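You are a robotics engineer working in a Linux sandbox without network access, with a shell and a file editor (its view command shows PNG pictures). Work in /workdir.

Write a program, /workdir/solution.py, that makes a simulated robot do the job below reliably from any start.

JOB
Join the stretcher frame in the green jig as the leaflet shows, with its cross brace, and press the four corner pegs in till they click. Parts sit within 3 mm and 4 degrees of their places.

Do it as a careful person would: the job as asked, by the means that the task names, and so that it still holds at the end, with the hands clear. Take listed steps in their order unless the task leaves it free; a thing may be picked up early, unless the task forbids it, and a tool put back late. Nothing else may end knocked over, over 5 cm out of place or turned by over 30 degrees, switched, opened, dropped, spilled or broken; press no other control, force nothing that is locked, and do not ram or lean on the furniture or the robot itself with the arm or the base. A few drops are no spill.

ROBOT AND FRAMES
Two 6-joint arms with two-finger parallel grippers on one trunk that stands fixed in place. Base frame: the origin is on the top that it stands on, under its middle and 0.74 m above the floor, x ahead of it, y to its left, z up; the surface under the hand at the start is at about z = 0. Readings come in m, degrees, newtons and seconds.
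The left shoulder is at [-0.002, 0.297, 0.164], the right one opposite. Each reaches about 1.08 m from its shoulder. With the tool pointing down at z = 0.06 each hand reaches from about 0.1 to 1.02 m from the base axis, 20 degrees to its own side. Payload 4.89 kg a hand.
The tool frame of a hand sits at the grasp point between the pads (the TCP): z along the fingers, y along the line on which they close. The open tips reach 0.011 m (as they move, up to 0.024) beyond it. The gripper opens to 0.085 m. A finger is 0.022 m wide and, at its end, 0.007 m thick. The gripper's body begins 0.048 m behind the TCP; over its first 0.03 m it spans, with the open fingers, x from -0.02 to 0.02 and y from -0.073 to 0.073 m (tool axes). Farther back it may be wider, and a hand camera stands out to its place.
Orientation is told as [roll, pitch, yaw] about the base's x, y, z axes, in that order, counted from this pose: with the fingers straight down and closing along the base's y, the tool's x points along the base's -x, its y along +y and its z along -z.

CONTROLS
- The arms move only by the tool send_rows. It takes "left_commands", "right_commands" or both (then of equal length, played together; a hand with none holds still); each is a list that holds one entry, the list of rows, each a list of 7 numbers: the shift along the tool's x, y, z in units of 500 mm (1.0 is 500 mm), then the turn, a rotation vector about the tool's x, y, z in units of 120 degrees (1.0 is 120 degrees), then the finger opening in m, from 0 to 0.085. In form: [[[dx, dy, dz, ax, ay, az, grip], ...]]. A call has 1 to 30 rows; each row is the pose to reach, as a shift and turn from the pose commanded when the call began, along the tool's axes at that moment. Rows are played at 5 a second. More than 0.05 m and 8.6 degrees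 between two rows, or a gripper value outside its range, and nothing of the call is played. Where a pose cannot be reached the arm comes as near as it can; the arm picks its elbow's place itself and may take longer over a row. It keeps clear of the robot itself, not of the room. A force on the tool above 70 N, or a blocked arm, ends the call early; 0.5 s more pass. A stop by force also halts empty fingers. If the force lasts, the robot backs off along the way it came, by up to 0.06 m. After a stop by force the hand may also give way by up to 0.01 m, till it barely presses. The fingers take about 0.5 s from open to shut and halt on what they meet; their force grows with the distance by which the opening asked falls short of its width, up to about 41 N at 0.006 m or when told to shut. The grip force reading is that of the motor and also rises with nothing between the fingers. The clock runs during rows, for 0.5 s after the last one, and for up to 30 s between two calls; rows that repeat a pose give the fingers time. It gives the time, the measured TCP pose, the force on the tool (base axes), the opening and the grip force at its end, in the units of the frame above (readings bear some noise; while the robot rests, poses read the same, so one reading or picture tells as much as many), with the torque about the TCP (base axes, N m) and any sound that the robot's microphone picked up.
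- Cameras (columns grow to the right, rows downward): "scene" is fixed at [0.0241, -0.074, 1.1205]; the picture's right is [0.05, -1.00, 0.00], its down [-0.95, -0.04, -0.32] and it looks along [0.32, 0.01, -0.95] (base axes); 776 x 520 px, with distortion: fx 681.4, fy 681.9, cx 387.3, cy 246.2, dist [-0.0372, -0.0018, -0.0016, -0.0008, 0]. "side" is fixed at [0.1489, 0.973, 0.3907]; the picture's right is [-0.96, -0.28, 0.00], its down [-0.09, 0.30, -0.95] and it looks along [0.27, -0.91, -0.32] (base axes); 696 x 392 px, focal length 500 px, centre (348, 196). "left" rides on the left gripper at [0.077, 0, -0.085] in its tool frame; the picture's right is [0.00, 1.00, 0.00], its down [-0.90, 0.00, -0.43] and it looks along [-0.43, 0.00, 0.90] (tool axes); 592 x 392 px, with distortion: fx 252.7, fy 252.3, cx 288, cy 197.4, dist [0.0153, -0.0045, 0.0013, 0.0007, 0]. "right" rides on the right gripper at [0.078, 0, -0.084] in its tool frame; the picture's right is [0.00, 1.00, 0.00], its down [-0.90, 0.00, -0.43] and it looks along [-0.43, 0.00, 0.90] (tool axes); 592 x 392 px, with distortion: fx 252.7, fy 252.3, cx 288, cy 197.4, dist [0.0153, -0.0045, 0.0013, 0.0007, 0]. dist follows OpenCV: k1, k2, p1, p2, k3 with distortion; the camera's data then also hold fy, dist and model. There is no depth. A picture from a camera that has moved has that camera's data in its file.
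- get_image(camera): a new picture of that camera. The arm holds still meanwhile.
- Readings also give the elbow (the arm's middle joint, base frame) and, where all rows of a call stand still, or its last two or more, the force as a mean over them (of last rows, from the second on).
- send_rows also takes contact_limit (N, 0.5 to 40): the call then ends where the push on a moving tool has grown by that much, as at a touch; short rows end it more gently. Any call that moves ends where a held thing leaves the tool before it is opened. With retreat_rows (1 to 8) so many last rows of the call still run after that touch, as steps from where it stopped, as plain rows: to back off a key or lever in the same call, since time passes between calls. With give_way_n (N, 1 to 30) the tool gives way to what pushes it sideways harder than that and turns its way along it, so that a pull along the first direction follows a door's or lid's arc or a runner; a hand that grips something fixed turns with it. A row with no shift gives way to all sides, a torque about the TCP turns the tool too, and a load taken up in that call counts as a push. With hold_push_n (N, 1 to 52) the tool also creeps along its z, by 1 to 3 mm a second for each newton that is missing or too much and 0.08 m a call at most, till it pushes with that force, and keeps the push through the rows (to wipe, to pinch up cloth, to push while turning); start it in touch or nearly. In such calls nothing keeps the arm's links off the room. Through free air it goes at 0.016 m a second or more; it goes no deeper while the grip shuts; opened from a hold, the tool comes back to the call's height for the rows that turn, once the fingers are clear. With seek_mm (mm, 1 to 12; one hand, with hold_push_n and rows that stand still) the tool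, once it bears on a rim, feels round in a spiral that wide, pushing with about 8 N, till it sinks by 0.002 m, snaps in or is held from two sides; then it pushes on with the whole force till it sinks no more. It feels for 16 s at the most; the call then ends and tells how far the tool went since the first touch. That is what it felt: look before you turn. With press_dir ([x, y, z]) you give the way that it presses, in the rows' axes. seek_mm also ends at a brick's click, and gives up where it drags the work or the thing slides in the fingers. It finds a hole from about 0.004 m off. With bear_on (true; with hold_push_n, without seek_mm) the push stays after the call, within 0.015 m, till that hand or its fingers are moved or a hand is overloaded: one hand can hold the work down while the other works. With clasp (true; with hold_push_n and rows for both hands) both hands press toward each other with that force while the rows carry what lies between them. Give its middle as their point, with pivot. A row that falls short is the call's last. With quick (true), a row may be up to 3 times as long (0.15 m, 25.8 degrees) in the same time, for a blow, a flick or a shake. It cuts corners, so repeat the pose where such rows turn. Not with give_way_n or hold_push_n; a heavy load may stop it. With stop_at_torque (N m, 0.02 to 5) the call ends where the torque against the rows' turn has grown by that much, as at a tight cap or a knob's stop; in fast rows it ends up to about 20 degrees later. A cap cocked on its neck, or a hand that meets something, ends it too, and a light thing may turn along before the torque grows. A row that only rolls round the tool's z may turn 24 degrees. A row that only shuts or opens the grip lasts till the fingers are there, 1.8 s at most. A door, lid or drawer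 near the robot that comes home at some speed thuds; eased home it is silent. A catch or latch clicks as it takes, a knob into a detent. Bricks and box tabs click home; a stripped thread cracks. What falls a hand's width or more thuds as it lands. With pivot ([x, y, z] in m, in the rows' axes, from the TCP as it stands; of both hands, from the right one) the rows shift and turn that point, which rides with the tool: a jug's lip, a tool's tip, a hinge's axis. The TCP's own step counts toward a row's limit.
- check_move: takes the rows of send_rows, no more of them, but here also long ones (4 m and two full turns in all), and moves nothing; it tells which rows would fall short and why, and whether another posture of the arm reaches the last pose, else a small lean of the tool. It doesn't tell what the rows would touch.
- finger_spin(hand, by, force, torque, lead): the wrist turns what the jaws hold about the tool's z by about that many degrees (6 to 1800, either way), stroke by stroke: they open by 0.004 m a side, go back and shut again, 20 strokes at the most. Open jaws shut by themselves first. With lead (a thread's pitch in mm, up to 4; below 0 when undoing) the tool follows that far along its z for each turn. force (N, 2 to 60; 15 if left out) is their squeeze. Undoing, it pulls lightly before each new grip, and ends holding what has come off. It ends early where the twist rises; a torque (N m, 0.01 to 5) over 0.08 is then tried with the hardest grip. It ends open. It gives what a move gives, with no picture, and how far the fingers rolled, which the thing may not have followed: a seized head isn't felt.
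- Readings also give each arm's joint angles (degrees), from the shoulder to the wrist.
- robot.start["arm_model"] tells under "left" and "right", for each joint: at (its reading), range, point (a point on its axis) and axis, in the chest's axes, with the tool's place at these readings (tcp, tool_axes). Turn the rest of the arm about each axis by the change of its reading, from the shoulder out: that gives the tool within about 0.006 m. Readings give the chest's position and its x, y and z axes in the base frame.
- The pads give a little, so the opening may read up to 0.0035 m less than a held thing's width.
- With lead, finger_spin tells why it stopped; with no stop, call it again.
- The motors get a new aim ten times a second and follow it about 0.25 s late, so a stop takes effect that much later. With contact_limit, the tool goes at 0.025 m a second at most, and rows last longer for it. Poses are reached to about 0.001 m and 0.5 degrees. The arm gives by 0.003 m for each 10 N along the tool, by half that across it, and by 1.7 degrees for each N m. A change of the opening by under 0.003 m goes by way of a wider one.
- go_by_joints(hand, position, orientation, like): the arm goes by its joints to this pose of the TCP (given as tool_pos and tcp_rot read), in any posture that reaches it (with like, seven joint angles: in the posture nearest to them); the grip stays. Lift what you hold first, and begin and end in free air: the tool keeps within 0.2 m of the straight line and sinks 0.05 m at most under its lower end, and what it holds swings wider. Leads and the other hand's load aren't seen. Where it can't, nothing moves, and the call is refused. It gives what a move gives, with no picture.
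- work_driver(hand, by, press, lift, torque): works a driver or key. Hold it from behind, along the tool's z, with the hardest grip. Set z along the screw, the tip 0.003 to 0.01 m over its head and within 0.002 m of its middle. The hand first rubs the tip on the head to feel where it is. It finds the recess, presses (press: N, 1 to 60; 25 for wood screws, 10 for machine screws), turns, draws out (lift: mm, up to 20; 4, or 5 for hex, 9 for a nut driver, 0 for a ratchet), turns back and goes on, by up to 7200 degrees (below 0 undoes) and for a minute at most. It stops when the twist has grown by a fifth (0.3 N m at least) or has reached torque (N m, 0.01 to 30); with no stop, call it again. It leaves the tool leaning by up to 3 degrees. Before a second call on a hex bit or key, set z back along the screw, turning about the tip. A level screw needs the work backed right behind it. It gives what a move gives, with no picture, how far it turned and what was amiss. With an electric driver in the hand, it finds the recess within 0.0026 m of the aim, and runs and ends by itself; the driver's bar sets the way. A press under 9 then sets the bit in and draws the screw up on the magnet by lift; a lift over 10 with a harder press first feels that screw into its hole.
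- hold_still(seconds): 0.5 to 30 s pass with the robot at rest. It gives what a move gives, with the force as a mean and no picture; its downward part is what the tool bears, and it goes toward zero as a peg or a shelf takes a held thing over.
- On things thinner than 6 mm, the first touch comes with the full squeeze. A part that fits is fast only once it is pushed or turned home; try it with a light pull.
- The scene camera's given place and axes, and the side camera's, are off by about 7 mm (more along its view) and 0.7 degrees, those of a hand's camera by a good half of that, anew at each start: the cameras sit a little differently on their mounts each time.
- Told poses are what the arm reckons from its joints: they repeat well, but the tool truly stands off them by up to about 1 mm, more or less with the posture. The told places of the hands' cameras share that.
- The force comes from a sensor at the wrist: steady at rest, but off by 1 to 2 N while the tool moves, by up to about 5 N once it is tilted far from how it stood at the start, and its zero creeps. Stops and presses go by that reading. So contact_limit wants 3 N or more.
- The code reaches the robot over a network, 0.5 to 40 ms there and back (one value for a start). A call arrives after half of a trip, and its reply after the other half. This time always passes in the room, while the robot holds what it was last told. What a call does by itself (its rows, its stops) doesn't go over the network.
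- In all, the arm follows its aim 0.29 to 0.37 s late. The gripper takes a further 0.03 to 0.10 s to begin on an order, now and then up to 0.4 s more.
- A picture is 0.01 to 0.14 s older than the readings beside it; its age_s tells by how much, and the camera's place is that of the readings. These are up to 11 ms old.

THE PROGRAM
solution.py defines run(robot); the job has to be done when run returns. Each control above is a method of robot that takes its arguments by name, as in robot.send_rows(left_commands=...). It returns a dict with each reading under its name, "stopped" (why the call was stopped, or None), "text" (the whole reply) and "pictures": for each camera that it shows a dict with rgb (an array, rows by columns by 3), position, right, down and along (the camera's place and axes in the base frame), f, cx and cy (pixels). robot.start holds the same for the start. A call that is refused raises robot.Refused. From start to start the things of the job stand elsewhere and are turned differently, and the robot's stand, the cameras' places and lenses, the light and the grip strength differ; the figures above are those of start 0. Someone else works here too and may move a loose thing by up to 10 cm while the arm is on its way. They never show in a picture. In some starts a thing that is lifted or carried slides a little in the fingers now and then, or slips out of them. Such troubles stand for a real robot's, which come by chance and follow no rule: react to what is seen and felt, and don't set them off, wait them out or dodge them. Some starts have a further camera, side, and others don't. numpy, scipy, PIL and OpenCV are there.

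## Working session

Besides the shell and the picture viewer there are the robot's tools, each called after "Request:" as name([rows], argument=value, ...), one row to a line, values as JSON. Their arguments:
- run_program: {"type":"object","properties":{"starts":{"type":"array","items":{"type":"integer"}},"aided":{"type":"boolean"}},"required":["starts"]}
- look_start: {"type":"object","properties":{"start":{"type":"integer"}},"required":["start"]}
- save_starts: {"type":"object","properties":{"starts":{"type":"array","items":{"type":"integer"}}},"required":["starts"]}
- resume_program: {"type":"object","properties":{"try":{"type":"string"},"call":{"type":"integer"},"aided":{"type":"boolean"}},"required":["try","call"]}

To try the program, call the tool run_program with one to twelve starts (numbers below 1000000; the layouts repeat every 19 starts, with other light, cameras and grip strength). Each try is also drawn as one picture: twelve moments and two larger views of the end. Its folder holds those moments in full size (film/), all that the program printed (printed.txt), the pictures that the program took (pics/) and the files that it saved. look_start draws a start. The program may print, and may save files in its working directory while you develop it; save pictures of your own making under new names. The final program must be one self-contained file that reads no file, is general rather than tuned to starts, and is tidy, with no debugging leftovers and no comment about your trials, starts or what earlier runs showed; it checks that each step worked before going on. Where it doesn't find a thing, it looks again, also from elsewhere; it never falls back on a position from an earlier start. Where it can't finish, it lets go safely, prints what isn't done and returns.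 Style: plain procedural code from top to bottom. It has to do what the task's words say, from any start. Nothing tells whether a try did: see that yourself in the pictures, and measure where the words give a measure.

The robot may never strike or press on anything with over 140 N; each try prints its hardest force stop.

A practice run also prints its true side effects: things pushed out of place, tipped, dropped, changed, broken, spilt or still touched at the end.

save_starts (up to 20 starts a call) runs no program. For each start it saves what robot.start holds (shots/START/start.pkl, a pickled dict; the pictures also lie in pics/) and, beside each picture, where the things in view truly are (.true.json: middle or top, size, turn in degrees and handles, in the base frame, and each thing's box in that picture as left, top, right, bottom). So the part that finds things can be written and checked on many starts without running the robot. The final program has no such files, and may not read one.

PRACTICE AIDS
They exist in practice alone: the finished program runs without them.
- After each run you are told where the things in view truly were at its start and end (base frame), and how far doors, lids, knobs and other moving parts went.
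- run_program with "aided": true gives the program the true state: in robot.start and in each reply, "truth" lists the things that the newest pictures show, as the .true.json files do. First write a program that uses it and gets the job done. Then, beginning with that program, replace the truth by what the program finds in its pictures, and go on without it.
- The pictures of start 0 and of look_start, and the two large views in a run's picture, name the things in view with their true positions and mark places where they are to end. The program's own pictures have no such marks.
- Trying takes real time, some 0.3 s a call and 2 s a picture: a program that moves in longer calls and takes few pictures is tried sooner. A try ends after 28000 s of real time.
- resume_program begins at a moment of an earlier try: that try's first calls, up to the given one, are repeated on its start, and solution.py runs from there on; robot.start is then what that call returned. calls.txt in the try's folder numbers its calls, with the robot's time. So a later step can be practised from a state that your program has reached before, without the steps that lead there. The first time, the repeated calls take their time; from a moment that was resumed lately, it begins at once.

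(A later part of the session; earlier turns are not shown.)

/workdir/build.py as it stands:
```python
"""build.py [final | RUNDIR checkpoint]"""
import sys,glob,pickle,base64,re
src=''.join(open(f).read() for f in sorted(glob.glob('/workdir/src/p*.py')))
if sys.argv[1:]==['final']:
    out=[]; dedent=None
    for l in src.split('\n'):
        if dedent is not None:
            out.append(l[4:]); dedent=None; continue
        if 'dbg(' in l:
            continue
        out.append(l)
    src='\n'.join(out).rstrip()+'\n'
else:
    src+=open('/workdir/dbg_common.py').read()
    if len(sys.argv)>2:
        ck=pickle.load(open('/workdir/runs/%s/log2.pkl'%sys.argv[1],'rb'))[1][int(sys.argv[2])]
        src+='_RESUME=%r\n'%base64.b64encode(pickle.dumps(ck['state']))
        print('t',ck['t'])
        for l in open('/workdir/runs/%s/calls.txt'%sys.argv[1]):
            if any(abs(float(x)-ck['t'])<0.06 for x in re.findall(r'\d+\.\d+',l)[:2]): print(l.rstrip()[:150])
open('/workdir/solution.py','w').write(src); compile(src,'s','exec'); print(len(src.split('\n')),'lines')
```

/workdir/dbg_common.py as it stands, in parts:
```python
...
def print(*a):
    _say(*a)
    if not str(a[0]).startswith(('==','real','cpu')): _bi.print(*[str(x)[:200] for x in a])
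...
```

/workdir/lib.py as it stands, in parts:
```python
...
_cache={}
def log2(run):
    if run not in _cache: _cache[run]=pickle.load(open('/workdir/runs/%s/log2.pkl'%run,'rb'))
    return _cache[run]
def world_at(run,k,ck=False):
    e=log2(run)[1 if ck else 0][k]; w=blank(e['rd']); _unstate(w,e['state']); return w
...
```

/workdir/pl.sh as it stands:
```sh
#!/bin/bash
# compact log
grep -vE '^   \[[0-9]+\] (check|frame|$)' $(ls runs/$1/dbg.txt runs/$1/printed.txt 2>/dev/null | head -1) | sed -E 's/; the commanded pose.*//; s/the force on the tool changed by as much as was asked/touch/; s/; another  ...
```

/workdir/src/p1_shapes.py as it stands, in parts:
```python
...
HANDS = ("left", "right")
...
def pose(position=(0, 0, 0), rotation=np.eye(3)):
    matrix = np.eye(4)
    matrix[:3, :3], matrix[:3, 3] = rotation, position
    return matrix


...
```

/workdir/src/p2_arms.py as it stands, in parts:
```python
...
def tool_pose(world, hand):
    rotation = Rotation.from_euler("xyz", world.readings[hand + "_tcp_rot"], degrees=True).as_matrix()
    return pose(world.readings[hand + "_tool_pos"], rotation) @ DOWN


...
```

Request:
resume_program(try="029_start63", call=276)

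```text
start 63: the program ran to its end; ended at 876 s after 285 calls; force stops 0; side effects: none; picture: runs/031_start63/film.png
truly, at the start (base frame, m): stretcher jig middle [0.33, 0.11, 0.028], turned 94.0 degrees; long stretcher bar middle [0.309, 0.3, 0.023], turned 0.0 degrees; short stretcher bar middle [0.219, -0.116, 0.023], turned -2.0 degrees; long stretcher bar middle [0.309, 0.368, 0.023], turned 0.0 degrees; short stretcher bar middle [0.476, -0.318, 0.009], turned -124.0 degrees; cross brace middle [0.332, 0.508, 0.021], turned 60.0 degrees; corner peg middle [0.136, -0.012, 0.014], turned 163.0 degrees; corner peg middle [0.318, -0.208, 0.028], turned -114.0 degrees; corner peg middle [0.141, -0.067, 0.014], turned 158.0 degrees; corner peg middle [0.184, -0.262, 0.028], turned -24.0 degrees; stretcher leaflet middle [0.577, 0.098, 0.133], turned -90.0 degrees; stretcher work board middle [0.309, 0.098, 0.016], turned -90.0 degrees
truly, at the end (base frame, m): stretcher jig middle [0.33, 0.11, 0.028], turned 93.0 degrees; long stretcher bar middle [0.244, 0.105, 0.043], turned 94.0 degrees; short stretcher bar middle [0.323, 0.221, 0.043], turned 4.0 degrees; long stretcher bar middle [0.415, 0.115, 0.043], turned 94.0 degrees; short stretcher bar middle [0.337, -0.001, 0.043], turned -176.0 degrees; cross brace middle [0.33, 0.11, 0.043], turned 4.0 degrees; corner peg middle [0.252, -0.006, 0.05], turned 47.0 degrees; corner peg middle [0.423, 0.005, 0.05], turned -95.0 degrees; corner peg middle [0.408, 0.226, 0.05], turned -28.0 degrees; corner peg middle [0.237, 0.216, 0.049], turned -34.0 degrees; stretcher leaflet middle [0.577, 0.098, 0.133], turned -90.0 degrees; stretcher work board middle [0.309, 0.098, 0.016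], turned -90.0 degrees
Setback: the jig is not where it was.
The frame is joined, and its four pegs are pressed home.
```

```bash
cd /workdir; python build.py
```

```text
2105 lines
```

Request:
run_program(starts=[69,70,71,72,73,74,75,76,78,79,81,88])

```text
start 69: the program ran to its end; ended at 1046 s after 600 calls; force stops 0; side effects: none; picture: runs/032_start69/film.png
truly, at the start (base frame, m): stretcher jig middle [0.355, -0.068, 0.028], turned -90.0 degrees; long stretcher bar middle [0.359, 0.15, 0.023], turned 0.0 degrees; short stretcher bar middle [0.285, -0.286, 0.023], turned 4.0 degrees; long stretcher bar middle [0.359, 0.218, 0.023], turned 0.0 degrees; short stretcher bar middle [0.518, -0.472, 0.016], turned 69.0 degrees; cross brace middle [0.323, 0.311, 0.023], turned -162.0 degrees; corner peg middle [0.276, -0.355, 0.028], turned 120.0 degrees; corner peg middle [0.406, -0.371, 0.028], turned -83.0 degrees; corner peg middle [0.144, -0.128, 0.014], turned 171.0 degrees; corner peg middle [0.327, -0.475, 0.014], turned -130.0 degrees; stretcher leaflet middle [0.627, -0.052, 0.133], turned -90.0 degrees; stretcher work board middle [0.359, -0.052, 0.016], turned -90.0 degrees
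truly, at the end (base frame, m): stretcher jig middle [0.355, -0.068, 0.028], turned -90.0 degrees; long stretcher bar middle [0.44, -0.067, 0.043], turned -90.0 degrees; short stretcher bar middle [0.354, 0.043, 0.043], turned 1.0 degrees; long stretcher bar middle [0.269, -0.069, 0.043], turned -90.0 degrees; short stretcher bar middle [0.355, -0.179, 0.043], turned -179.0 degrees; cross brace middle [0.355, -0.068, 0.043], turned -179.0 degrees; corner peg middle [0.268, 0.042, 0.05], turned 140.0 degrees; corner peg middle [0.441, -0.178, 0.05], turned -50.0 degrees; corner peg middle [0.44, 0.044, 0.05], turned -59.0 degrees; corner peg middle [0.27, -0.18, 0.05], turned -60.0 degrees; stretcher leaflet middle [0.627, -0.052, 0.133], turned -90.0 degrees; stretcher work board middle [0.359, -0.052, 0.016], turned -90.0 degrees
Setback: the left hand was stopped: stopped in row 4 (left hand): the force on the tool changed by as much as was asked; the commanded pose now lies on the row's line, as far along as the tool got.
The frame is joined, and its four pegs are pressed home.

start 70: the program ran to its end; ended at 974 s after 575 calls; force stops 0; side effects: none; picture: runs/032_start70/film.png
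truly, at the start (base frame, m): stretcher jig middle [0.309, 0.098, 0.028], turned -90.0 degrees; long stretcher bar middle [0.309, 0.3, 0.023], turned 0.0 degrees; short stretcher bar middle [0.478, -0.3, 0.02], turned 123.0 degrees; long stretcher bar middle [0.309, 0.368, 0.023], turned 0.0 degrees; short stretcher bar middle [0.309, -0.172, 0.023], turned 0.0 degrees; cross brace middle [0.297, 0.517, 0.018], turned 19.0 degrees; corner peg middle [0.278, -0.356, 0.014], turned 9.0 degrees; corner peg middle [0.093, -0.194, 0.008], turned -84.0 degrees; corner peg middle [0.141, -0.145, 0.014], turned -87.0 degrees; stretcher leaflet middle [0.577, 0.098, 0.133], turned -90.0 degrees; stretcher work board middle [0.309, 0.098, 0.016], turned -90.0 degrees
truly, at the end (base frame, m): stretcher jig middle [0.309, 0.098, 0.028], turned -90.0 degrees; long stretcher bar middle [0.224, 0.098, 0.043], turned 90.0 degrees; short stretcher bar middle [0.309, 0.209, 0.043], turned 180.0 degrees; long stretcher bar middle [0.394, 0.098, 0.043], turned 90.0 degrees; short stretcher bar middle [0.309, -0.013, 0.043], turned 180.0 degrees; cross brace middle [0.309, 0.098, 0.043], turned 180.0 degrees; corner peg middle [0.224, 0.209, 0.05], turned 58.0 degrees; corner peg middle [0.223, -0.013, 0.05], turned -59.0 degrees; corner peg middle [0.394, -0.013, 0.05], turned -73.0 degrees; corner peg middle [0.395, 0.209, 0.05], turned -19.0 degrees; stretcher leaflet middle [0.577, 0.098, 0.133], turned -90.0 degrees; stretcher work board middle [0.309, 0.098, 0.016], turned -90.0 degrees
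The frame is joined, and its four pegs are pressed home.

start 71: the program ran to its end; ended at 942 s after 579 calls; force stops 5, the hardest at 110 N; side effects: none; picture: runs/032_start71/film.png
truly, at the start (base frame, m): stretcher jig middle [0.309, 0.098, 0.028], turned -90.0 degrees; long stretcher bar middle [0.309, 0.3, 0.023], turned 0.0 degrees; short stretcher bar middle [0.259, -0.14, 0.023], turned -165.0 degrees; long stretcher bar middle [0.317, 0.376, 0.023], turned 167.0 degrees; short stretcher bar middle [0.121, -0.088, 0.009], turned -88.0 degrees; cross brace middle [0.25, 0.49, 0.023], turned 17.0 degrees; corner peg middle [0.334, -0.347, 0.014], turned -98.0 degrees; corner peg middle [0.294, -0.223, 0.028], turned 151.0 degrees; corner peg middle [0.439, -0.276, 0.028], turned 125.0 degrees; corner peg middle [0.358, -0.211, 0.028], turned -36.0 degrees; stretcher leaflet middle [0.585, 0.094, 0.133], turned -91.0 degrees; stretcher work board middle [0.309, 0.098, 0.016], turned -90.0 degrees
truly, at the end (base frame, m): stretcher jig middle [0.307, 0.098, 0.028], turned -90.0 degrees; long stretcher bar middle [0.222, 0.098, 0.043], turned 90.0 degrees; short stretcher bar middle [0.307, 0.209, 0.043], turned 180.0 degrees; long stretcher bar middle [0.393, 0.098, 0.043], turned -90.0 degrees; short stretcher bar middle [0.308, -0.013, 0.043], turned 0.0 degrees; cross brace middle [0.308, 0.098, 0.043], turned 0.0 degrees; corner peg middle [0.222, 0.209, 0.05], turned -24.0 degrees; corner peg middle [0.393, 0.209, 0.05], turned -167.0 degrees; corner peg middle [0.393, -0.013, 0.05], turned 154.0 degrees; corner peg middle [0.222, -0.013, 0.05], turned -3.0 degrees; stretcher leaflet middle [0.564, 0.092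, 0.133], turned -90.0 degrees; stretcher work board middle [0.307, 0.098, 0.016], turned -90.0 degrees
1] joints [18.9, 19.8, 0.0, 71.7, 79.9, 86.1, 18.0] other [  1.  -4. 104. 100.  90.   0.] 
   stopped in row 4 (left hand): the force on the tool passed its limit at 100 N (the readings are from after the stop); the commanded pose is now the measured one
Setback: the left arm was stopped: stopped in row 4 (left hand): the force on the tool passed its limit at 100 N (the readings are from after the stop); the commanded pose is now the measured one.
PLAY left 3 short by [ 0.0652 11.0253] joints [19.5, 18.9, 0.0, 70.6, 71.4, 84.1, 17.8] other [  1.  -4. 104. 100.  90.   0.] 
   stopped in row 4 (left hand): the force on the tool passed its limit at 110 N (the readings are from after the stop); the commanded pose is now the measured one
Setback: the left arm was stopped: stopped in row 4 (left hand): the force on the tool passed its limit at 110 N (the readings are from after the stop); the commanded pose is now the measured one.
PLAY left 3 short by [0.0541 7.4378] joints [19.7, 18.4, 0.0, 70.6, 67.5, 82.9, 17.6] other [  1.  -4. 104. 100.  90.   0.] 
   stopped in row 4 (left hand): the force on the tool passed its limit at 79 N (the readings are from after the stop); the commanded pose is now the measured one
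Setback: the left arm was stopped: stopped in row 4 (left hand): the force on the tool passed its limit at 79 N (the readings are from after the stop); the commanded pose is now the measured one.
PLAY left 2 short by [0.0498 5.3678] joints [19.8, 18.2, 0.0, 70.6, 65.4, 82.2, 17.4] other [  1.  -4. 104. 100.  90.   0.] 
   stopped in row 3 (left hand): the force on the tool passed its limit at 107 N (the readings are from after the stop); the commanded pose is now the measured one
Setback: the left arm was stopped: stopped in row 3 (left hand): the force on the tool passed its limit at 107 N (the readings are from after the stop); the commanded pose is now the measured one.
PLAY left 2 short by [0.049  4.2976] joints [19.8, 18.4, 0.0, 70.4, 64.2, 82.0, 17.3] other [  1.  -4. 104. 100.  90.   0.] 
   stopped in row 3 (left hand): the force on the tool passed its limit at 104 N (the readings are from after the stop); the commanded pose is now the measured one
Setback: the left arm was stopped: stopped in row 3 (left hand): the force on the tool passed its limit at 104 N (the readings are from after the stop); the commanded pose is now the measured one.
Setback: the fingers did not get the long bar.
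The frame is joined, and its four pegs are pressed home.

start 72: the program ran to its end; ended at 969 s after 579 calls; force stops 0; side effects: none; picture: runs/032_start72/film.png
truly, at the start (base frame, m): stretcher jig middle [0.324, 0.11, 0.028], turned 88.0 degrees; long stretcher bar middle [0.309, 0.3, 0.023], turned 0.0 degrees; short stretcher bar middle [0.309, -0.104, 0.023], turned 0.0 degrees; long stretcher bar middle [0.386, 0.353, 0.023], turned -3.0 degrees; short stretcher bar middle [0.303, -0.205, 0.023], turned -8.0 degrees; cross brace middle [0.249, 0.551, 0.009], turned -168.0 degrees; corner peg middle [0.136, -0.196, 0.014], turned 89.0 degrees; corner peg middle [0.232, -0.35, 0.014], turned -71.0 degrees; corner peg middle [0.351, -0.311, 0.014], turned -149.0 degrees; corner peg middle [0.166, -0.023, 0.028], turned 71.0 degrees; stretcher leaflet middle [0.577, 0.098, 0.133], turned -90.0 degrees; stretcher work board middle [0.309, 0.098, 0.016], turned -90.0 degrees
truly, at the end (base frame, m): stretcher jig middle [0.324, 0.11, 0.028], turned 88.0 degrees; long stretcher bar middle [0.238, 0.112, 0.043], turned 88.0 degrees; short stretcher bar middle [0.321, -0.001, 0.043], turned -2.0 degrees; long stretcher bar middle [0.409, 0.108, 0.043], turned -92.0 degrees; short stretcher bar middle [0.328, 0.221, 0.043], turned -1.0 degrees; cross brace middle [0.324, 0.11, 0.043], turned 178.0 degrees; corner peg middle [0.235, 0.001, 0.05], turned 119.0 degrees; corner peg middle [0.242, 0.223, 0.049], turned -13.0 degrees; corner peg middle [0.413, 0.219, 0.05], turned -58.0 degrees; corner peg middle [0.406, -0.003, 0.05], turned 55.0 degrees; stretcher leaflet middle [0.577, 0.098, 0.133], turned -90.0 degrees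; stretcher work board middle [0.309, 0.098, 0.016], turned -90.0 degrees
The frame is joined, and its four pegs are pressed home.

start 73: the program ran to its end; ended at 951 s after 584 calls; force stops 0; side effects: none; picture: runs/032_start73/film.png
truly, at the start (base frame, m): stretcher jig middle [0.265, 0.087, 0.028], turned -173.0 degrees; long stretcher bar middle [0.286, 0.276, 0.023], turned 177.0 degrees; short stretcher bar middle [0.361, -0.102, 0.023], turned 3.0 degrees; long stretcher bar middle [0.39, 0.39, 0.023], turned 13.0 degrees; short stretcher bar middle [0.307, -0.345, 0.009], turned -176.0 degrees; cross brace middle [0.315, 0.517, 0.009], turned 179.0 degrees; corner peg middle [0.135, -0.254, 0.014], turned 150.0 degrees; corner peg middle [0.244, -0.168, 0.028], turned 21.0 degrees; corner peg middle [0.305, -0.169, 0.028], turned -105.0 degrees; corner peg middle [0.483, -0.201, 0.014], turned 114.0 degrees; stretcher leaflet middle [0.586, 0.116, 0.133], turned -90.0 degrees; stretcher work board middle [0.309, 0.098, 0.016], turned -90.0 degrees
truly, at the end (base frame, m): stretcher jig middle [0.265, 0.087, 0.028], turned -173.0 degrees; long stretcher bar middle [0.276, 0.002, 0.043], turned 7.0 degrees; short stretcher bar middle [0.376, 0.101, 0.043], turned 97.0 degrees; long stretcher bar middle [0.255, 0.172, 0.043], turned 7.0 degrees; short stretcher bar middle [0.154, 0.073, 0.043], turned 97.0 degrees; cross brace middle [0.265, 0.087, 0.043], turned -83.0 degrees; corner peg middle [0.365, 0.186, 0.049], turned -154.0 degrees; corner peg middle [0.386, 0.016, 0.05], turned 47.0 degrees; corner peg middle [0.144, 0.158, 0.05], turned -87.0 degrees; corner peg middle [0.165, -0.012, 0.05], turned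 154.0 degrees; stretcher leaflet middle [0.586, 0.116, 0.133], turned -90.0 degrees; stretcher work board middle [0.309, 0.098, 0.016], turned -90.0 degrees
A short bar is not in its seat.
The frame is joined, and its four pegs are pressed home.

start 74: the program ran to its end; ended at 901 s after 537 calls; force stops 0; side effects: none; picture: runs/032_start74/film.png
truly, at the start (base frame, m): stretcher jig middle [0.359, 0.098, 0.028], turned -90.0 degrees; long stretcher bar middle [0.359, 0.3, 0.023], turned 0.0 degrees; short stretcher bar middle [0.359, -0.104, 0.023], turned 0.0 degrees; long stretcher bar middle [0.359, 0.368, 0.023], turned 0.0 degrees; short stretcher bar middle [0.376, -0.361, 0.009], turned -5.0 degrees; cross brace middle [0.41, 0.501, 0.022], turned 30.0 degrees; corner peg middle [0.447, -0.297, 0.028], turned 174.0 degrees; corner peg middle [0.189, -0.271, 0.014], turned -44.0 degrees; corner peg middle [0.235, -0.23, 0.028], turned -25.0 degrees; corner peg middle [0.174, -0.185, 0.014], turned 139.0 degrees; stretcher leaflet middle [0.627, 0.098, 0.133], turned -90.0 degrees; stretcher work board middle [0.359, 0.098, 0.016], turned -90.0 degrees
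truly, at the end (base frame, m): stretcher jig middle [0.359, 0.098, 0.028], turned -90.0 degrees; long stretcher bar middle [0.273, 0.098, 0.043], turned -90.0 degrees; short stretcher bar middle [0.359, -0.013, 0.043], turned 0.0 degrees; long stretcher bar middle [0.445, 0.098, 0.043], turned 90.0 degrees; short stretcher bar middle [0.359, 0.209, 0.043], turned 0.0 degrees; cross brace middle [0.358, 0.098, 0.043], turned 0.0 degrees; corner peg middle [0.273, -0.013, 0.049], turned -70.0 degrees; corner peg middle [0.445, -0.013, 0.049], turned -1.0 degrees; corner peg middle [0.273, 0.209, 0.05], turned 22.0 degrees; corner peg middle [0.445, 0.209, 0.05], turned -148.0 degrees; stretcher leaflet middle [0.627, 0.098, 0.133], turned -90.0 degrees; stretcher work board middle [0.359, 0.098, 0.016], turned -90.0 degrees
The frame is joined, and its four pegs are pressed home.

start 75: the program ran to its end; ended at 1093 s after 663 calls; force stops 0; side effects: none; picture: runs/032_start75/film.png
truly, at the start (base frame, m): stretcher jig middle [0.268, 0.094, 0.028], turned -2.0 degrees; long stretcher bar middle [0.309, 0.3, 0.023], turned 0.0 degrees; short stretcher bar middle [0.309, -0.104, 0.023], turned 0.0 degrees; long stretcher bar middle [0.309, 0.368, 0.023], turned 0.0 degrees; short stretcher bar middle [0.309, -0.172, 0.023], turned 0.0 degrees; cross brace middle [0.372, 0.526, 0.011], turned 4.0 degrees; corner peg middle [0.36, -0.337, 0.014], turned -19.0 degrees; corner peg middle [0.486, -0.228, 0.014], turned 79.0 degrees; corner peg middle [0.171, -0.16, 0.028], turned 34.0 degrees; corner peg middle [0.478, -0.161, 0.014], turned -30.0 degrees; stretcher leaflet middle [0.577, 0.098, 0.133], turned -90.0 degrees;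 stretcher work board middle [0.309, 0.098, 0.016], turned -90.0 degrees
truly, at the end (base frame, m): stretcher jig middle [0.268, 0.094, 0.028], turned -2.0 degrees; long stretcher bar middle [0.265, 0.009, 0.043], turned -2.0 degrees; short stretcher bar middle [0.156, 0.097, 0.043], turned 88.0 degrees; long stretcher bar middle [0.27, 0.179, 0.043], turned 178.0 degrees; short stretcher bar middle [0.379, 0.091, 0.043], turned -92.0 degrees; cross brace middle [0.268, 0.094, 0.043], turned 88.0 degrees; corner peg middle [0.16, 0.182, 0.05], turned -179.0 degrees; corner peg middle [0.154, 0.012, 0.05], turned 117.0 degrees; corner peg middle [0.381, 0.176, 0.05], turned 89.0 degrees; corner peg middle [0.376, 0.005, 0.05], turned -60.0 degrees; stretcher leaflet middle [0.577, 0.098, 0.133], turned -90.0 degrees; stretcher work board middle [0.309, 0.098, 0.016], turned -90.0 degrees
PLAY left 41 short by [ 0.15  95.324] joints [-11.4, 4.5, 0.0, 99.9, 72.3, 97.3, 21.8] other [ 45.  -7. 110. 114.  79. -44.] 
   stopped in row 9 (left hand): the held thing left the tool; the commanded pose is now the measured one
Setback: the left arm was stopped: stopped in row 9 (left hand): the held thing left the tool; the commanded pose is now the measured one.
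The cross brace has left the fingers.
PLAY left 5 short by [0.0005 0.    ] joints [-25.6, -7.3, 0.0, 134.2, 127.0, 90.3, 69.9] other [ -8. -12. 104.  92.  90.  -0.] 
   stopped in row 7 (left hand): the held thing left the tool; the commanded pose is now the measured one
Setback: the left hand was stopped: stopped in row 7 (left hand): the held thing left the tool; the commanded pose is now the measured one.
The cross brace has left the fingers.
The frame is joined, and its four pegs are pressed home.

start 76: the program ran to its end; ended at 915 s after 578 calls; force stops 0; side effects: none; picture: runs/032_start76/film.png
truly, at the start (base frame, m): stretcher jig middle [0.359, 0.048, 0.028], turned -90.0 degrees; long stretcher bar middle [0.359, 0.25, 0.023], turned 0.0 degrees; short stretcher bar middle [0.337, -0.227, 0.023], turned -158.0 degrees; long stretcher bar middle [0.292, 0.309, 0.023], turned 178.0 degrees; short stretcher bar middle [0.451, -0.409, 0.009], turned 165.0 degrees; cross brace middle [0.428, 0.478, 0.011], turned -6.0 degrees; corner peg middle [0.536, -0.336, 0.014], turned -52.0 degrees; corner peg middle [0.174, -0.255, 0.014], turned -154.0 degrees; corner peg middle [0.171, -0.176, 0.014], turned -147.0 degrees; corner peg middle [0.306, -0.393, 0.014], turned -133.0 degrees; stretcher leaflet middle [0.632, 0.051, 0.133], turned -91.0 degrees; stretcher work board middle [0.359, 0.048, 0.016], turned -90.0 degrees
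truly, at the end (base frame, m): stretcher jig middle [0.359, 0.048, 0.028], turned -90.0 degrees; long stretcher bar middle [0.274, 0.048, 0.043], turned -90.0 degrees; short stretcher bar middle [0.358, -0.063, 0.043], turned 180.0 degrees; long stretcher bar middle [0.444, 0.048, 0.043], turned 90.0 degrees; short stretcher bar middle [0.359, 0.159, 0.043], turned -180.0 degrees; cross brace middle [0.359, 0.048, 0.043], turned -180.0 degrees; corner peg middle [0.444, -0.063, 0.05], turned -19.0 degrees; corner peg middle [0.274, 0.159, 0.05], turned -108.0 degrees; corner peg middle [0.445, 0.159, 0.05], turned -92.0 degrees; corner peg middle [0.273, -0.063, 0.05], turned -115.0 degrees; stretcher leaflet middle [0.632, 0.051, 0.133], turned -91.0 degrees
The frame is joined, and its four pegs are pressed home.

start 78: the program ran to its end; ended at 963 s after 589 calls; force stops 0; side effects: none; picture: runs/032_start78/film.png
truly, at the start (base frame, m): stretcher jig middle [0.359, 0.048, 0.028], turned -90.0 degrees; long stretcher bar middle [0.359, 0.25, 0.023], turned 0.0 degrees; short stretcher bar middle [0.359, -0.154, 0.023], turned 0.0 degrees; long stretcher bar middle [0.359, 0.318, 0.023], turned 0.0 degrees; short stretcher bar middle [0.503, -0.326, 0.023], turned -84.0 degrees; cross brace middle [0.283, 0.414, 0.023], turned 157.0 degrees; corner peg middle [0.177, -0.015, 0.014], turned -9.0 degrees; corner peg middle [0.208, -0.116, 0.028], turned 153.0 degrees; corner peg middle [0.221, -0.388, 0.014], turned 173.0 degrees; corner peg middle [0.344, -0.364, 0.014], turned -36.0 degrees; stretcher leaflet middle [0.632, 0.062, 0.133], turned -89.0 degrees; stretcher work board middle [0.359, 0.048, 0.016], turned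 -90.0 degrees
truly, at the end (base frame, m): stretcher jig middle [0.359, 0.048, 0.028], turned -90.0 degrees; long stretcher bar middle [0.445, 0.048, 0.043], turned -90.0 degrees; short stretcher bar middle [0.359, -0.063, 0.043], turned 0.0 degrees; long stretcher bar middle [0.273, 0.048, 0.043], turned -90.0 degrees; short stretcher bar middle [0.359, 0.159, 0.043], turned 180.0 degrees; cross brace middle [0.358, 0.048, 0.043], turned 0.0 degrees; corner peg middle [0.445, -0.063, 0.05], turned -40.0 degrees; corner peg middle [0.273, -0.063, 0.05], turned 155.0 degrees; corner peg middle [0.273, 0.159, 0.049], turned -84.0 degrees; corner peg middle [0.445, 0.159, 0.05], turned 20.0 degrees; stretcher leaflet middle [0.632, 0.062, 0.133], turned -89.0 degrees
Setback: the fingers did not get the long bar.
The frame is joined, and its four pegs are pressed home.

start 79: the program ran to its end; ended at 930 s after 556 calls; force stops 0; side effects: none; picture: runs/032_start79/film.png
truly, at the start (base frame, m): stretcher jig middle [0.359, 0.098, 0.028], turned -90.0 degrees; long stretcher bar middle [0.35, 0.524, 0.009], turned 176.0 degrees; short stretcher bar middle [0.392, -0.157, 0.023], turned 8.0 degrees; long stretcher bar middle [0.359, 0.368, 0.023], turned 0.0 degrees; short stretcher bar middle [0.194, -0.319, 0.009], turned -15.0 degrees; cross brace middle [0.283, 0.455, 0.023], turned -169.0 degrees; corner peg middle [0.545, -0.241, 0.014], turned 42.0 degrees; corner peg middle [0.459, -0.079, 0.028], turned -155.0 degrees; corner peg middle [0.342, -0.347, 0.008], turned -60.0 degrees; corner peg middle [0.436, -0.24, 0.028], turned -108.0 degrees
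truly, at the end (base frame, m): stretcher jig middle [0.359, 0.098, 0.028], turned -90.0 degrees; long stretcher bar middle [0.444, 0.098, 0.043], turned 90.0 degrees; short stretcher bar middle [0.359, -0.013, 0.043], turned 0.0 degrees; long stretcher bar middle [0.273, 0.099, 0.043], turned 90.0 degrees; short stretcher bar middle [0.358, 0.21, 0.043], turned 0.0 degrees; cross brace middle [0.359, 0.098, 0.043], turned 0.0 degrees; corner peg middle [0.273, 0.21, 0.05], turned 100.0 degrees; corner peg middle [0.273, -0.012, 0.05], turned -128.0 degrees; corner peg middle [0.444, 0.209, 0.049], turned -90.0 degrees; corner peg middle [0.445, -0.013, 0.05], turned -151.0 degrees; stretcher leaflet middle [0.634, 0.133, 0.133], turned -90.0 degrees; stretcher work board middle [0.359, 0.098, 0.016], turned -90.0 degrees
The frame is joined, and its four pegs are pressed home.

start 81: the program ran to its end; ended at 1079 s after 646 calls; force stops 0; side effects: none; picture: runs/032_start81/film.png
truly, at the start (base frame, m): stretcher jig middle [0.293, 0.002, 0.028], turned 179.0 degrees; long stretcher bar middle [0.359, 0.25, 0.023], turned 0.0 degrees; short stretcher bar middle [0.359, -0.154, 0.023], turned 0.0 degrees; long stretcher bar middle [0.256, 0.322, 0.023], turned -176.0 degrees; short stretcher bar middle [0.491, -0.382, 0.009], turned -176.0 degrees; cross brace middle [0.401, 0.457, 0.021], turned -52.0 degrees; corner peg middle [0.229, -0.403, 0.014], turned 82.0 degrees; corner peg middle [0.198, -0.148, 0.014], turned 76.0 degrees; corner peg middle [0.139, -0.309, 0.008], turned 27.0 degrees; corner peg middle [0.512, -0.31, 0.028], turned -42.0 degrees; stretcher work board middle [0.359, 0.048, 0.016], turned -90.0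 degrees; stretcher leaflet middle [0.631, 0.029, 0.133], turned -90.0 degrees
truly, at the end (base frame, m): stretcher jig middle [0.293, 0.002, 0.028], turned 179.0 degrees; long stretcher bar middle [0.294, 0.087, 0.043], turned -1.0 degrees; short stretcher bar middle [0.404, -0.001, 0.043], turned 89.0 degrees; long stretcher bar middle [0.291, -0.084, 0.043], turned -1.0 degrees; short stretcher bar middle [0.181, 0.004, 0.043], turned 89.0 degrees; cross brace middle [0.293, 0.002, 0.043], turned 89.0 degrees; corner peg middle [0.405, 0.085, 0.05], turned -165.0 degrees; corner peg middle [0.183, 0.09, 0.05], turned 102.0 degrees; corner peg middle [0.402, -0.086, 0.05], turned 108.0 degrees; corner peg middle [0.18, -0.082, 0.049], turned 10.0 degrees; stretcher leaflet middle [0.631, 0.029, 0.133], turned -90.0 degrees
PLAY left 5 short by [0.0005 0.4   ] joints [8.0, -19.6, 0.0, 142.8, 123.3, 90.5, 7.9] other [-14. -29. 121.  68.  75. 151.] 
   stopped in row 7 (left hand): the held thing left the tool; the commanded pose is now the measured one
Setback: the left hand was stopped: stopped in row 7 (left hand): the held thing left the tool; the commanded pose is now the measured one.
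The long bar has left the fingers.
PLAY right 5 short by [0.0009 0.    ] joints [62.8, 43.9, 0.0, 63.8, 107.5, 89.9, -121.5] other [ -8. -12. 104.  92.  90.   0.] 
   stopped in row 7 (right hand): the held thing left the tool; the commanded pose is now the measured one
Setback: the right hand was stopped: stopped in row 7 (right hand): the held thing left the tool; the commanded pose is now the measured one.
The long bar has left the fingers.
The frame is joined, and its four pegs are pressed home.

start 88: the program ran to its end; ended at 955 s after 573 calls; force stops 0; side effects: none; picture: runs/032_start88/film.png
truly, at the start (base frame, m): stretcher jig middle [0.355, -0.068, 0.028], turned -90.0 degrees; long stretcher bar middle [0.359, 0.15, 0.023], turned 0.0 degrees; short stretcher bar middle [0.285, -0.286, 0.023], turned 4.0 degrees; long stretcher bar middle [0.359, 0.218, 0.023], turned 0.0 degrees; short stretcher bar middle [0.518, -0.472, 0.016], turned 69.0 degrees; cross brace middle [0.323, 0.311, 0.023], turned -162.0 degrees; corner peg middle [0.276, -0.355, 0.028], turned 120.0 degrees; corner peg middle [0.406, -0.371, 0.028], turned -83.0 degrees; corner peg middle [0.144, -0.128, 0.014], turned 171.0 degrees; corner peg middle [0.327, -0.475, 0.014], turned -130.0 degrees; stretcher leaflet middle [0.627, -0.052, 0.133], turned -90.0 degrees; stretcher work board middle [0.359, -0.052, 0.016], turned -90.0 degrees
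truly, at the end (base frame, m): stretcher jig middle [0.355, -0.068, 0.028], turned -90.0 degrees; long stretcher bar middle [0.269, -0.069, 0.043], turned -90.0 degrees; short stretcher bar middle [0.355, 0.043, 0.043], turned 0.0 degrees; long stretcher bar middle [0.44, -0.068, 0.043], turned -90.0 degrees; short stretcher bar middle [0.355, -0.179, 0.043], turned -180.0 degrees; cross brace middle [0.355, -0.068, 0.043], turned -180.0 degrees; corner peg middle [0.269, 0.042, 0.05], turned 140.0 degrees; corner peg middle [0.441, -0.179, 0.05], turned -49.0 degrees; corner peg middle [0.44, 0.043, 0.05], turned -57.0 degrees; corner peg middle [0.27, -0.179, 0.05], turned -57.0 degrees; stretcher leaflet middle [0.627, -0.052, 0.133], turned -90.0 degrees; stretcher work board middle [0.359, -0.052, 0.016], turned -90.0 degrees
The frame is joined, and its four pegs are pressed home.
```

```bash
cd /workdir; ./pl.sh 032_start71 220 | head -60; head -40 runs/032_start71/calls.txt
```

```text
== ck 0 t 0.0 cpu 0 pics 0 joined 0 loose 0 {}
PLAY left 4 short by [ 0.0948 17.8091] joints [18.9, 19.8, 0.0, 71.7, 79.9, 86.1, 18.0] other [ 1. -4. 104. 100. 90. 0.] 
 stopped in row 4 (left hand): the force on the tool passed its limit at 100 N (the readings are from after the stop)
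Setback: the left arm was stopped: stopped in row 4 (left hand): the force on the tool passed its limit at 100 N (the readings are from after the stop)
== ck 1 t 2.2 cpu 1 pics 1 joined 0 loose 0 {}
PLAY left 3 short by [ 0.0652 11.0253] joints [19.5, 18.9, 0.0, 70.6, 71.4, 84.1, 17.8] other [ 1. -4. 104. 100. 90. 0.] 
 stopped in row 4 (left hand): the force on the tool passed its limit at 110 N (the readings are from after the stop)
Setback: the left arm was stopped: stopped in row 4 (left hand): the force on the tool passed its limit at 110 N (the readings are from after the stop)
== ck 2 t 5.7 cpu 2 pics 2 joined 0 loose 0 {}
PLAY left 3 short by [0.0541 7.4378] joints [19.7, 18.4, 0.0, 70.6, 67.5, 82.9, 17.6] other [ 1. -4. 104. 100. 90. 0.] 
 stopped in row 4 (left hand): the force on the tool passed its limit at 79 N (the readings are from after the stop)
Setback: the left arm was stopped: stopped in row 4 (left hand): the force on the tool passed its limit at 79 N (the readings are from after the stop)
== ck 3 t 9.2 cpu 2 pics 3 joined 0 loose 0 {}
PLAY left 2 short by [0.0498 5.3678] joints [19.8, 18.2, 0.0, 70.6, 65.4, 82.2, 17.4] other [ 1. -4. 104. 100. 90. 0.] 
 stopped in row 3 (left hand): the force on the tool passed its limit at 107 N (the readings are from after the stop)
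Setback: the left arm was stopped: stopped in row 3 (left hand): the force on the tool passed its limit at 107 N (the readings are from after the stop)
== ck 4 t 12.5 cpu 3 pics 4 joined 0 loose 0 {}
PLAY left 2 short by [0.049 4.2976] joints [19.8, 18.4, 0.0, 70.4, 64.2, 82.0, 17.3] other [ 1. -4. 104. 100. 90. 0.] 
 stopped in row 3 (left hand): the force on the tool passed its limit at 104 N (the readings are from after the stop)
Setback: the left arm was stopped: stopped in row 3 (left hand): the force on the tool passed its limit at 104 N (the readings are from after the stop)
== ck 5 t 16.2 cpu 4 pics 5 joined 0 loose 0 {}
== ck 6 t 70.2 cpu 8 pics 15 joined 0 loose 0 {}
 [109] found short bar [ 0.2573 -0.1402 0.023 ] [ 0. -0. 1.] 0.91
 [109] found short bar [ 0.1202 -0.0883 0.009 ] [-0. -0. 1.] 0.93
 [109] found long bar [0.3152 0.3756 0.023 ] [-0. 0. 1.] 0.94
 [109] found long bar [0.3071 0.2998 0.023 ] [-0. -0. 1.] 0.96
 [109] found peg [ 0.3561 -0.2116 0.0299] [ 0. -0. 1.] 0.98
 [109] found peg [ 0.4372 -0.2765 0.0299] [ 0. -0. 1.] 0.83
 [109] found cross brace [0.2486 0.4898 0.023 ] [-0. -0. 1.] 0.95
 [109] found peg [ 0.292 -0.2233 0.0299] [-0. -0. 1.] 0.98
 [109] found peg [ 0.3336 -0.3476 0.0159] [ 0. -0. 1.] 0.98
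== ck 7 t 109.4 cpu 18 pics 22 joined 0 loose 9 {}
 [131] pick long bar [0.3073 0.2994 0.023 ] [-0. -0. 1.] fit 0.90 right cost 1.5 0.046
 [144] hover 0.97 94 mm [-0.6 0.6 0. ] deg [-0. -0. -0.1]
== ck 8 t 155.0 cpu 22 pics 25 joined 0 loose 8 {'right': 'long bar'}
 [155] held 25 [0.95 0.9 0.71 0.65 0.55] 73 mm [ 0.2 0.3 -0.1] deg [ 0.1 -0.2 0.2]
 [155] place right [0. 0.0856 0.009 ] cost 0.3 0.046 [[ 56. 15. 119. 133. 90. -34.]]
 [159] held 26 [0.91 0.86 0.62 0.74 0.7 ] 91 mm [-0.1 0. -0.1] deg [-0. 0.2 -0. ]
 [162] held 27 [0.92 0.87 0.62 0.7 0.72] 85 mm [ 0. -0. -0.1] deg [0. 0. 0.]
 [162] correction mm [ 0.5 1. -0.5] deg [-0. 0.2 0.1]
 [173] lowered [0.2 0.3 0.1] [-0.3, 0.0, 1.9] [-0.25, -0.03, -0.05] stopped in row 10 None
 [186] lowered [-0. 0.3 7.4] [-0.6, 0.1, 0.7] [-0.05, -0.07, 0.01] stopped in row 10 None
== ck 9 t 187.8 cpu 24 pics 28 joined 1 loose 8 {}
 [199] jig 28 [0.3066 0.0979 0.034 ] 90.0 [ 0.9 362. ]
== ck 10 t 198.6 cpu 24 pics 30 joined 1 loose 8 {}
 [217] pick long bar [0.3151 0.3755 0.023 ] [ 0. -0. 1.] fit 0.92 left cost 0.8 0.046
 [228] hover 0.99 72 mm [-0.5 -0.3 -0. ] deg [0. 0. 0.1]
 [237] grip gap 0.0 0.032
Setback: the fingers did not get the long bar.
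== ck 11 t 238.8 cpu 28 pics 33 joined 1 loose 8 {}
 [258] not confirmed long bar [0.3156 0.3756 0.023 ] None 33
== ck 12 t 258.0 cpu 30 pics 35 joined 1 loose 7 {}
 [270] found long bar [0.2827 0.3148 0.023 ] [-0. 0. 1.] 0.92
 [270] searched for long bar [0.3156 0.3756 0.023 ] found
== ck 13 t 269.9 cpu 31 pics 37 joined 1 loose 8 {}
 [285] pick long bar [0.2832 0.3155 0.023 ] [ 0. -0. 1.] fit 0.90 left cost 1.1 0.046
 [300] hover 0.99 72 mm [-0.1 0.4 -0. ] deg [-0. -0. -0.]
== ck 14 t 311.9 cpu 34 pics 40 joined 1 loose 7 {'left': 'long bar'}
 [312] held 40 [0.96 0.91 0.81 0.71 0.8 ] 64 mm [-0. 0.5 0.1] deg [-0.2 -0.2 -0. ]
 [312] place left [ 0. -0.0856 0.009 ] cost 0.1 0.046 [[ 21. 5. 131. 136. 90. -69.]]
1 0.1 s get_image
2 0.9 s check_move
3 2.2 s send_rows
4 3.7 s hold_still
5 3.8 s get_image
6 4.4 s check_move
7 5.7 s send_rows
8 7.2 s hold_still
9 7.2 s get_image
10 7.9 s check_move
11 9.2 s send_rows
12 10.7 s hold_still
13 10.7 s get_image
14 11.4 s check_move
15 12.5 s send_rows
16 14.0 s hold_still
17 14.0 s get_image
18 14.8 s check_move
19 16.2 s send_rows
20 17.7 s hold_still
21 17.7 s get_image
22 18.5 s check_move
23 20.1 s send_rows
24 20.1 s get_image
25 20.7 s check_move
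26 24.7 s send_rows
27 24.7 s get_image
28 24.9 s check_move
29 29.3 s send_rows
30 32.8 s send_rows
31 32.8 s get_image
32 33.1 s check_move
33 37.5 s send_rows
34 39.6 s send_rows
35 39.6 s get_image
36 39.9 s check_move
37 44.2 s send_rows
38 44.2 s get_image
39 44.5 s check_move
40 48.8 s send_rows
```

```bash
cd /workdir; cat > tmp/s71.py <<'E'
import sys; sys.path.insert(0,'/workdir')
from lib import *
r='032_start71'
L,CK=log2(r)
for k,l in enumerate(L[:26]):
    w=world_at(r,k)
    print(k,l['cam'],l['rd']['t'],None if not getattr(w,'leaflet',None) else (w.leaflet.pose[:3,3],w.board.pose[:3,3],round(w.far_wall,3),round(w.right_wall,3),w.room_margin),{h:tool_pose(w,h)[:3,3].round(3) for h in HANDS})
E
python tmp/s71.py
```

```text
0 scene 0.0 None {'left': array([0.641, 0.09 , 0.279]), 'right': array([ 0.513, -0.282,  0.278])}
1 scene 3.7 (array([0.5049, 0.0896, 0.0152]), array([0.3275, 0.0873, 0.014 ]), np.float64(0.705), np.float64(-0.543), 0.035) {'left': array([0.565, 0.088, 0.297]), 'right': array([ 0.513, -0.282,  0.278])}
2 scene 7.2 (array([0.4906, 0.0795, 0.0002]), array([0.3259, 0.0873, 0.014 ]), np.float64(0.705), np.float64(-0.543), 0.035) {'left': array([0.527, 0.087, 0.31 ]), 'right': array([ 0.513, -0.282,  0.278])}
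3 scene 10.7 (array([ 0.49  ,  0.0817, -0.0001]), array([0.3255, 0.0873, 0.014 ]), np.float64(0.705), np.float64(-0.543), 0.035) {'left': array([0.505, 0.087, 0.314]), 'right': array([ 0.513, -0.282,  0.278])}
4 scene 14.0 (array([ 0.4903,  0.0912, -0.0024]), array([0.3254, 0.0873, 0.014 ]), np.float64(0.705), np.float64(-0.543), 0.035) {'left': array([0.494, 0.087, 0.316]), 'right': array([ 0.513, -0.282,  0.278])}
5 scene 17.7 (array([ 0.4904,  0.091 , -0.0013]), array([0.3254, 0.0873, 0.014 ]), np.float64(0.705), np.float64(-0.543), 0.035) {'left': array([0.489, 0.087, 0.318]), 'right': array([ 0.513, -0.282,  0.278])}
6 left 20.1 (array([0.4848, 0.0853, 0.0151]), array([0.3254, 0.0873, 0.014 ]), np.float64(0.705), np.float64(-0.543), 0.035) {'left': array([0.473, 0.084, 0.27 ]), 'right': array([ 0.513, -0.282,  0.278])}
7 left 24.7 (array([0.4848, 0.0853, 0.0151]), array([0.3254, 0.0873, 0.014 ]), np.float64(0.705), np.float64(-0.543), 0.035) {'left': array([ 0.199, -0.012,  0.244]), 'right': array([ 0.513, -0.282,  0.278])}
8 left 32.8 (array([0.4848, 0.0853, 0.0151]), array([0.3254, 0.0873, 0.014 ]), np.float64(0.705), np.float64(-0.543), 0.035) {'left': array([0.162, 0.14 , 0.288]), 'right': array([ 0.513, -0.282,  0.278])}
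9 left 39.6 (array([0.4848, 0.0853, 0.0151]), array([0.3254, 0.0873, 0.014 ]), np.float64(0.705), np.float64(-0.543), 0.035) {'left': array([0.331, 0.187, 0.23 ]), 'right': array([ 0.513, -0.282,  0.278])}
10 right 44.2 (array([0.4848, 0.0853, 0.0151]), array([0.3254, 0.0873, 0.014 ]), np.float64(0.705), np.float64(-0.543), 0.035) {'left': array([0.331, 0.187, 0.23 ]), 'right': array([0.318, 0.097, 0.314])}
11 right 58.0 (array([0.4848, 0.0853, 0.0151]), array([0.3254, 0.0873, 0.014 ]), np.float64(0.705), np.float64(-0.543), 0.035) {'left': array([0.478, 0.343, 0.324]), 'right': array([0.363, 0.103, 0.296])}
12 right 61.7 (array([0.4848, 0.0853, 0.0151]), array([0.3254, 0.0873, 0.014 ]), np.float64(0.705), np.float64(-0.543), 0.035) {'left': array([0.478, 0.343, 0.324]), 'right': array([ 0.342, -0.046,  0.302])}
13 right 70.2 (array([0.4848, 0.0853, 0.0151]), array([0.3254, 0.0873, 0.014 ]), np.float64(0.705), np.float64(-0.543), 0.035) {'left': array([0.478, 0.344, 0.324]), 'right': array([0.284, 0.191, 0.242])}
14 scene 70.2 (array([0.4848, 0.0853, 0.0151]), array([0.3254, 0.0873, 0.014 ]), np.float64(0.705), np.float64(-0.543), 0.035) {'left': array([0.478, 0.344, 0.324]), 'right': array([0.284, 0.191, 0.242])}
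15 left 79.6 (array([0.4675, 0.0932, 0.0074]), array([0.3069, 0.0983, 0.014 ]), np.float64(0.685), np.float64(-0.528), 0.015000000000000003) {'left': array([0.325, 0.38 , 0.354]), 'right': array([ 0.478, -0.343,  0.326])}
16 left 87.9 (array([0.4675, 0.0932, 0.0074]), array([0.3069, 0.0983, 0.014 ]), np.float64(0.685), np.float64(-0.528), 0.015000000000000003) {'left': array([0.278, 0.698, 0.288]), 'right': array([ 0.478, -0.343,  0.326])}
17 right 90.0 (array([0.4675, 0.0932, 0.0074]), array([0.3069, 0.0983, 0.014 ]), np.float64(0.685), np.float64(-0.528), 0.015000000000000003) {'left': array([0.278, 0.698, 0.288]), 'right': array([ 0.478, -0.302,  0.369])}
18 right 98.5 (array([0.4675, 0.0932, 0.0074]), array([0.3069, 0.0983, 0.014 ]), np.float64(0.685), np.float64(-0.528), 0.015000000000000003) {'left': array([0.278, 0.698, 0.288]), 'right': array([ 0.517, -0.157,  0.334])}
19 right 106.4 (array([0.4675, 0.0932, 0.0074]), array([0.3069, 0.0983, 0.014 ]), np.float64(0.685), np.float64(-0.528), 0.015000000000000003) {'left': array([0.278, 0.698, 0.288]), 'right': array([0.104, 0.027, 0.345])}
20 right 109.4 (array([0.4675, 0.0932, 0.0074]), array([0.3069, 0.0983, 0.014 ]), np.float64(0.685), np.float64(-0.528), 0.015000000000000003) {'left': array([0.278, 0.698, 0.288]), 'right': array([ 0.321, -0.075,  0.333])}
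21 scene 109.4 (array([0.4675, 0.0932, 0.0074]), array([0.3069, 0.0983, 0.014 ]), np.float64(0.685), np.float64(-0.528), 0.015000000000000003) {'left': array([0.278, 0.698, 0.288]), 'right': array([ 0.321, -0.075,  0.333])}
22 right 123.3 (array([0.4675, 0.0932, 0.0074]), array([0.307 , 0.0973, 0.014 ]), np.float64(0.685), np.float64(-0.528), 0.015000000000000003) {'left': array([0.278, 0.698, 0.288]), 'right': array([0.347, 0.236, 0.199])}
23 left 131.3 (array([0.4675, 0.0932, 0.0074]), array([0.307 , 0.0973, 0.014 ]), np.float64(0.685), np.float64(-0.528), 0.015000000000000003) {'left': array([0.379, 0.423, 0.13 ]), 'right': array([0.347, 0.236, 0.199])}
24 right 143.5 (array([0.4675, 0.0932, 0.0074]), array([0.307 , 0.0973, 0.014 ]), np.float64(0.685), np.float64(-0.528), 0.015000000000000003) {'left': array([0.477, 0.343, 0.323]), 'right': array([0.272, 0.3  , 0.108])}
25 right 155.0 (array([0.4675, 0.0932, 0.0074]), array([0.307 , 0.0973, 0.014 ]), np.float64(0.685), np.float64(-0.528), 0.015000000000000003) {'left': array([0.477, 0.343, 0.323]), 'right': array([0.272, 0.3  , 0.108])}
```

```bash
cd /workdir; ls runs/032_start71/film | head -20; ls runs/032_start71/pics | head; cat > tmp/s71b.py <<'E'
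import sys,glob,os; sys.path.insert(0,'/workdir')
from lib import *
seen={}
for d in sorted(glob.glob('/workdir/runs/0*_start*')):
    r=os.path.basename(d)
    try: L,CK=log2(r)
    except Exception as e: continue
    if CK[0]['t']>0: continue
    rd=CK[0]['rd']; seen[int(r.split('start')[1])]=(rd['left_tool_pos'],rd['left_tcp_rot'],rd['right_tool_pos'],rd['right_tcp_rot']); lib_=sys.modules['lib']; lib_._cache.clear()
for s in sorted(seen,key=lambda s:(s%19,s)): print(s%19,s,seen[s])
E
python tmp/s71b.py
```

```text
00_0s.png
01_18s.png
02_62s.png
03_99s.png
04_145s.png
05_205s.png
06_325s.png
07_451s.png
08_591s.png
09_694s.png
10_816s.png
11_942s.png
000_left.json
000_left.png
000_right.json
000_right.png
000_scene.json
000_scene.png
000_side.json
000_side.png
001_scene.json
001_scene.pngTraceback (most recent call last):
  File "/workdir/tmp/s71b.py", line 8, in <module>
    if CK[0]['t']>0: continue
       ~~^^^
IndexError: list index out of range
```

Request:
look_start(start=71)

```text
t: 0.0
left_tool_pos: [0.6408, 0.09, 0.2786]
left_tcp_rot: [0.0, 0.0, 0.0]
left_ft_force: [0.0, 0.0, 0.0]
left_moment: [0.0, 0.0, 0.0]
left_finger_gap: 0.0853
left_grip_force: 0.0
left_joint angles: [18.0, 22.7, 0.0, 72.5, 95.2, 90.0, 18.0]
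left_elbow: [0.2139, 0.3631, 0.5561]
right_tool_pos: [0.5127, -0.2819, 0.2776]
right_tcp_rot: [0.0, 0.0, 0.1]
right_ft_force: [0.0, 0.0, 0.0]
right_moment: [0.0, 0.0, 0.0]
right_finger_gap: 0.0853
right_grip_force: 0.1
right_joint angles: [0.6, -4.3, 0.0, 104.3, 100.0, 90.0, 0.5]
right_elbow: [0.028, -0.413, 0.5881]
chest position: [0.0001, -0.0001, 0.1642]
chest axes: [[1.0, 0.0, 0.0], [0.0, 1.0, 0.0], [0.0, 0.0, 1.0]]
pictures: runs/033_start71/pics/000_scene.png, runs/033_start71/pics/000_right.png, runs/033_start71/pics/000_left.png, runs/033_start71/pics/000_side.png
```

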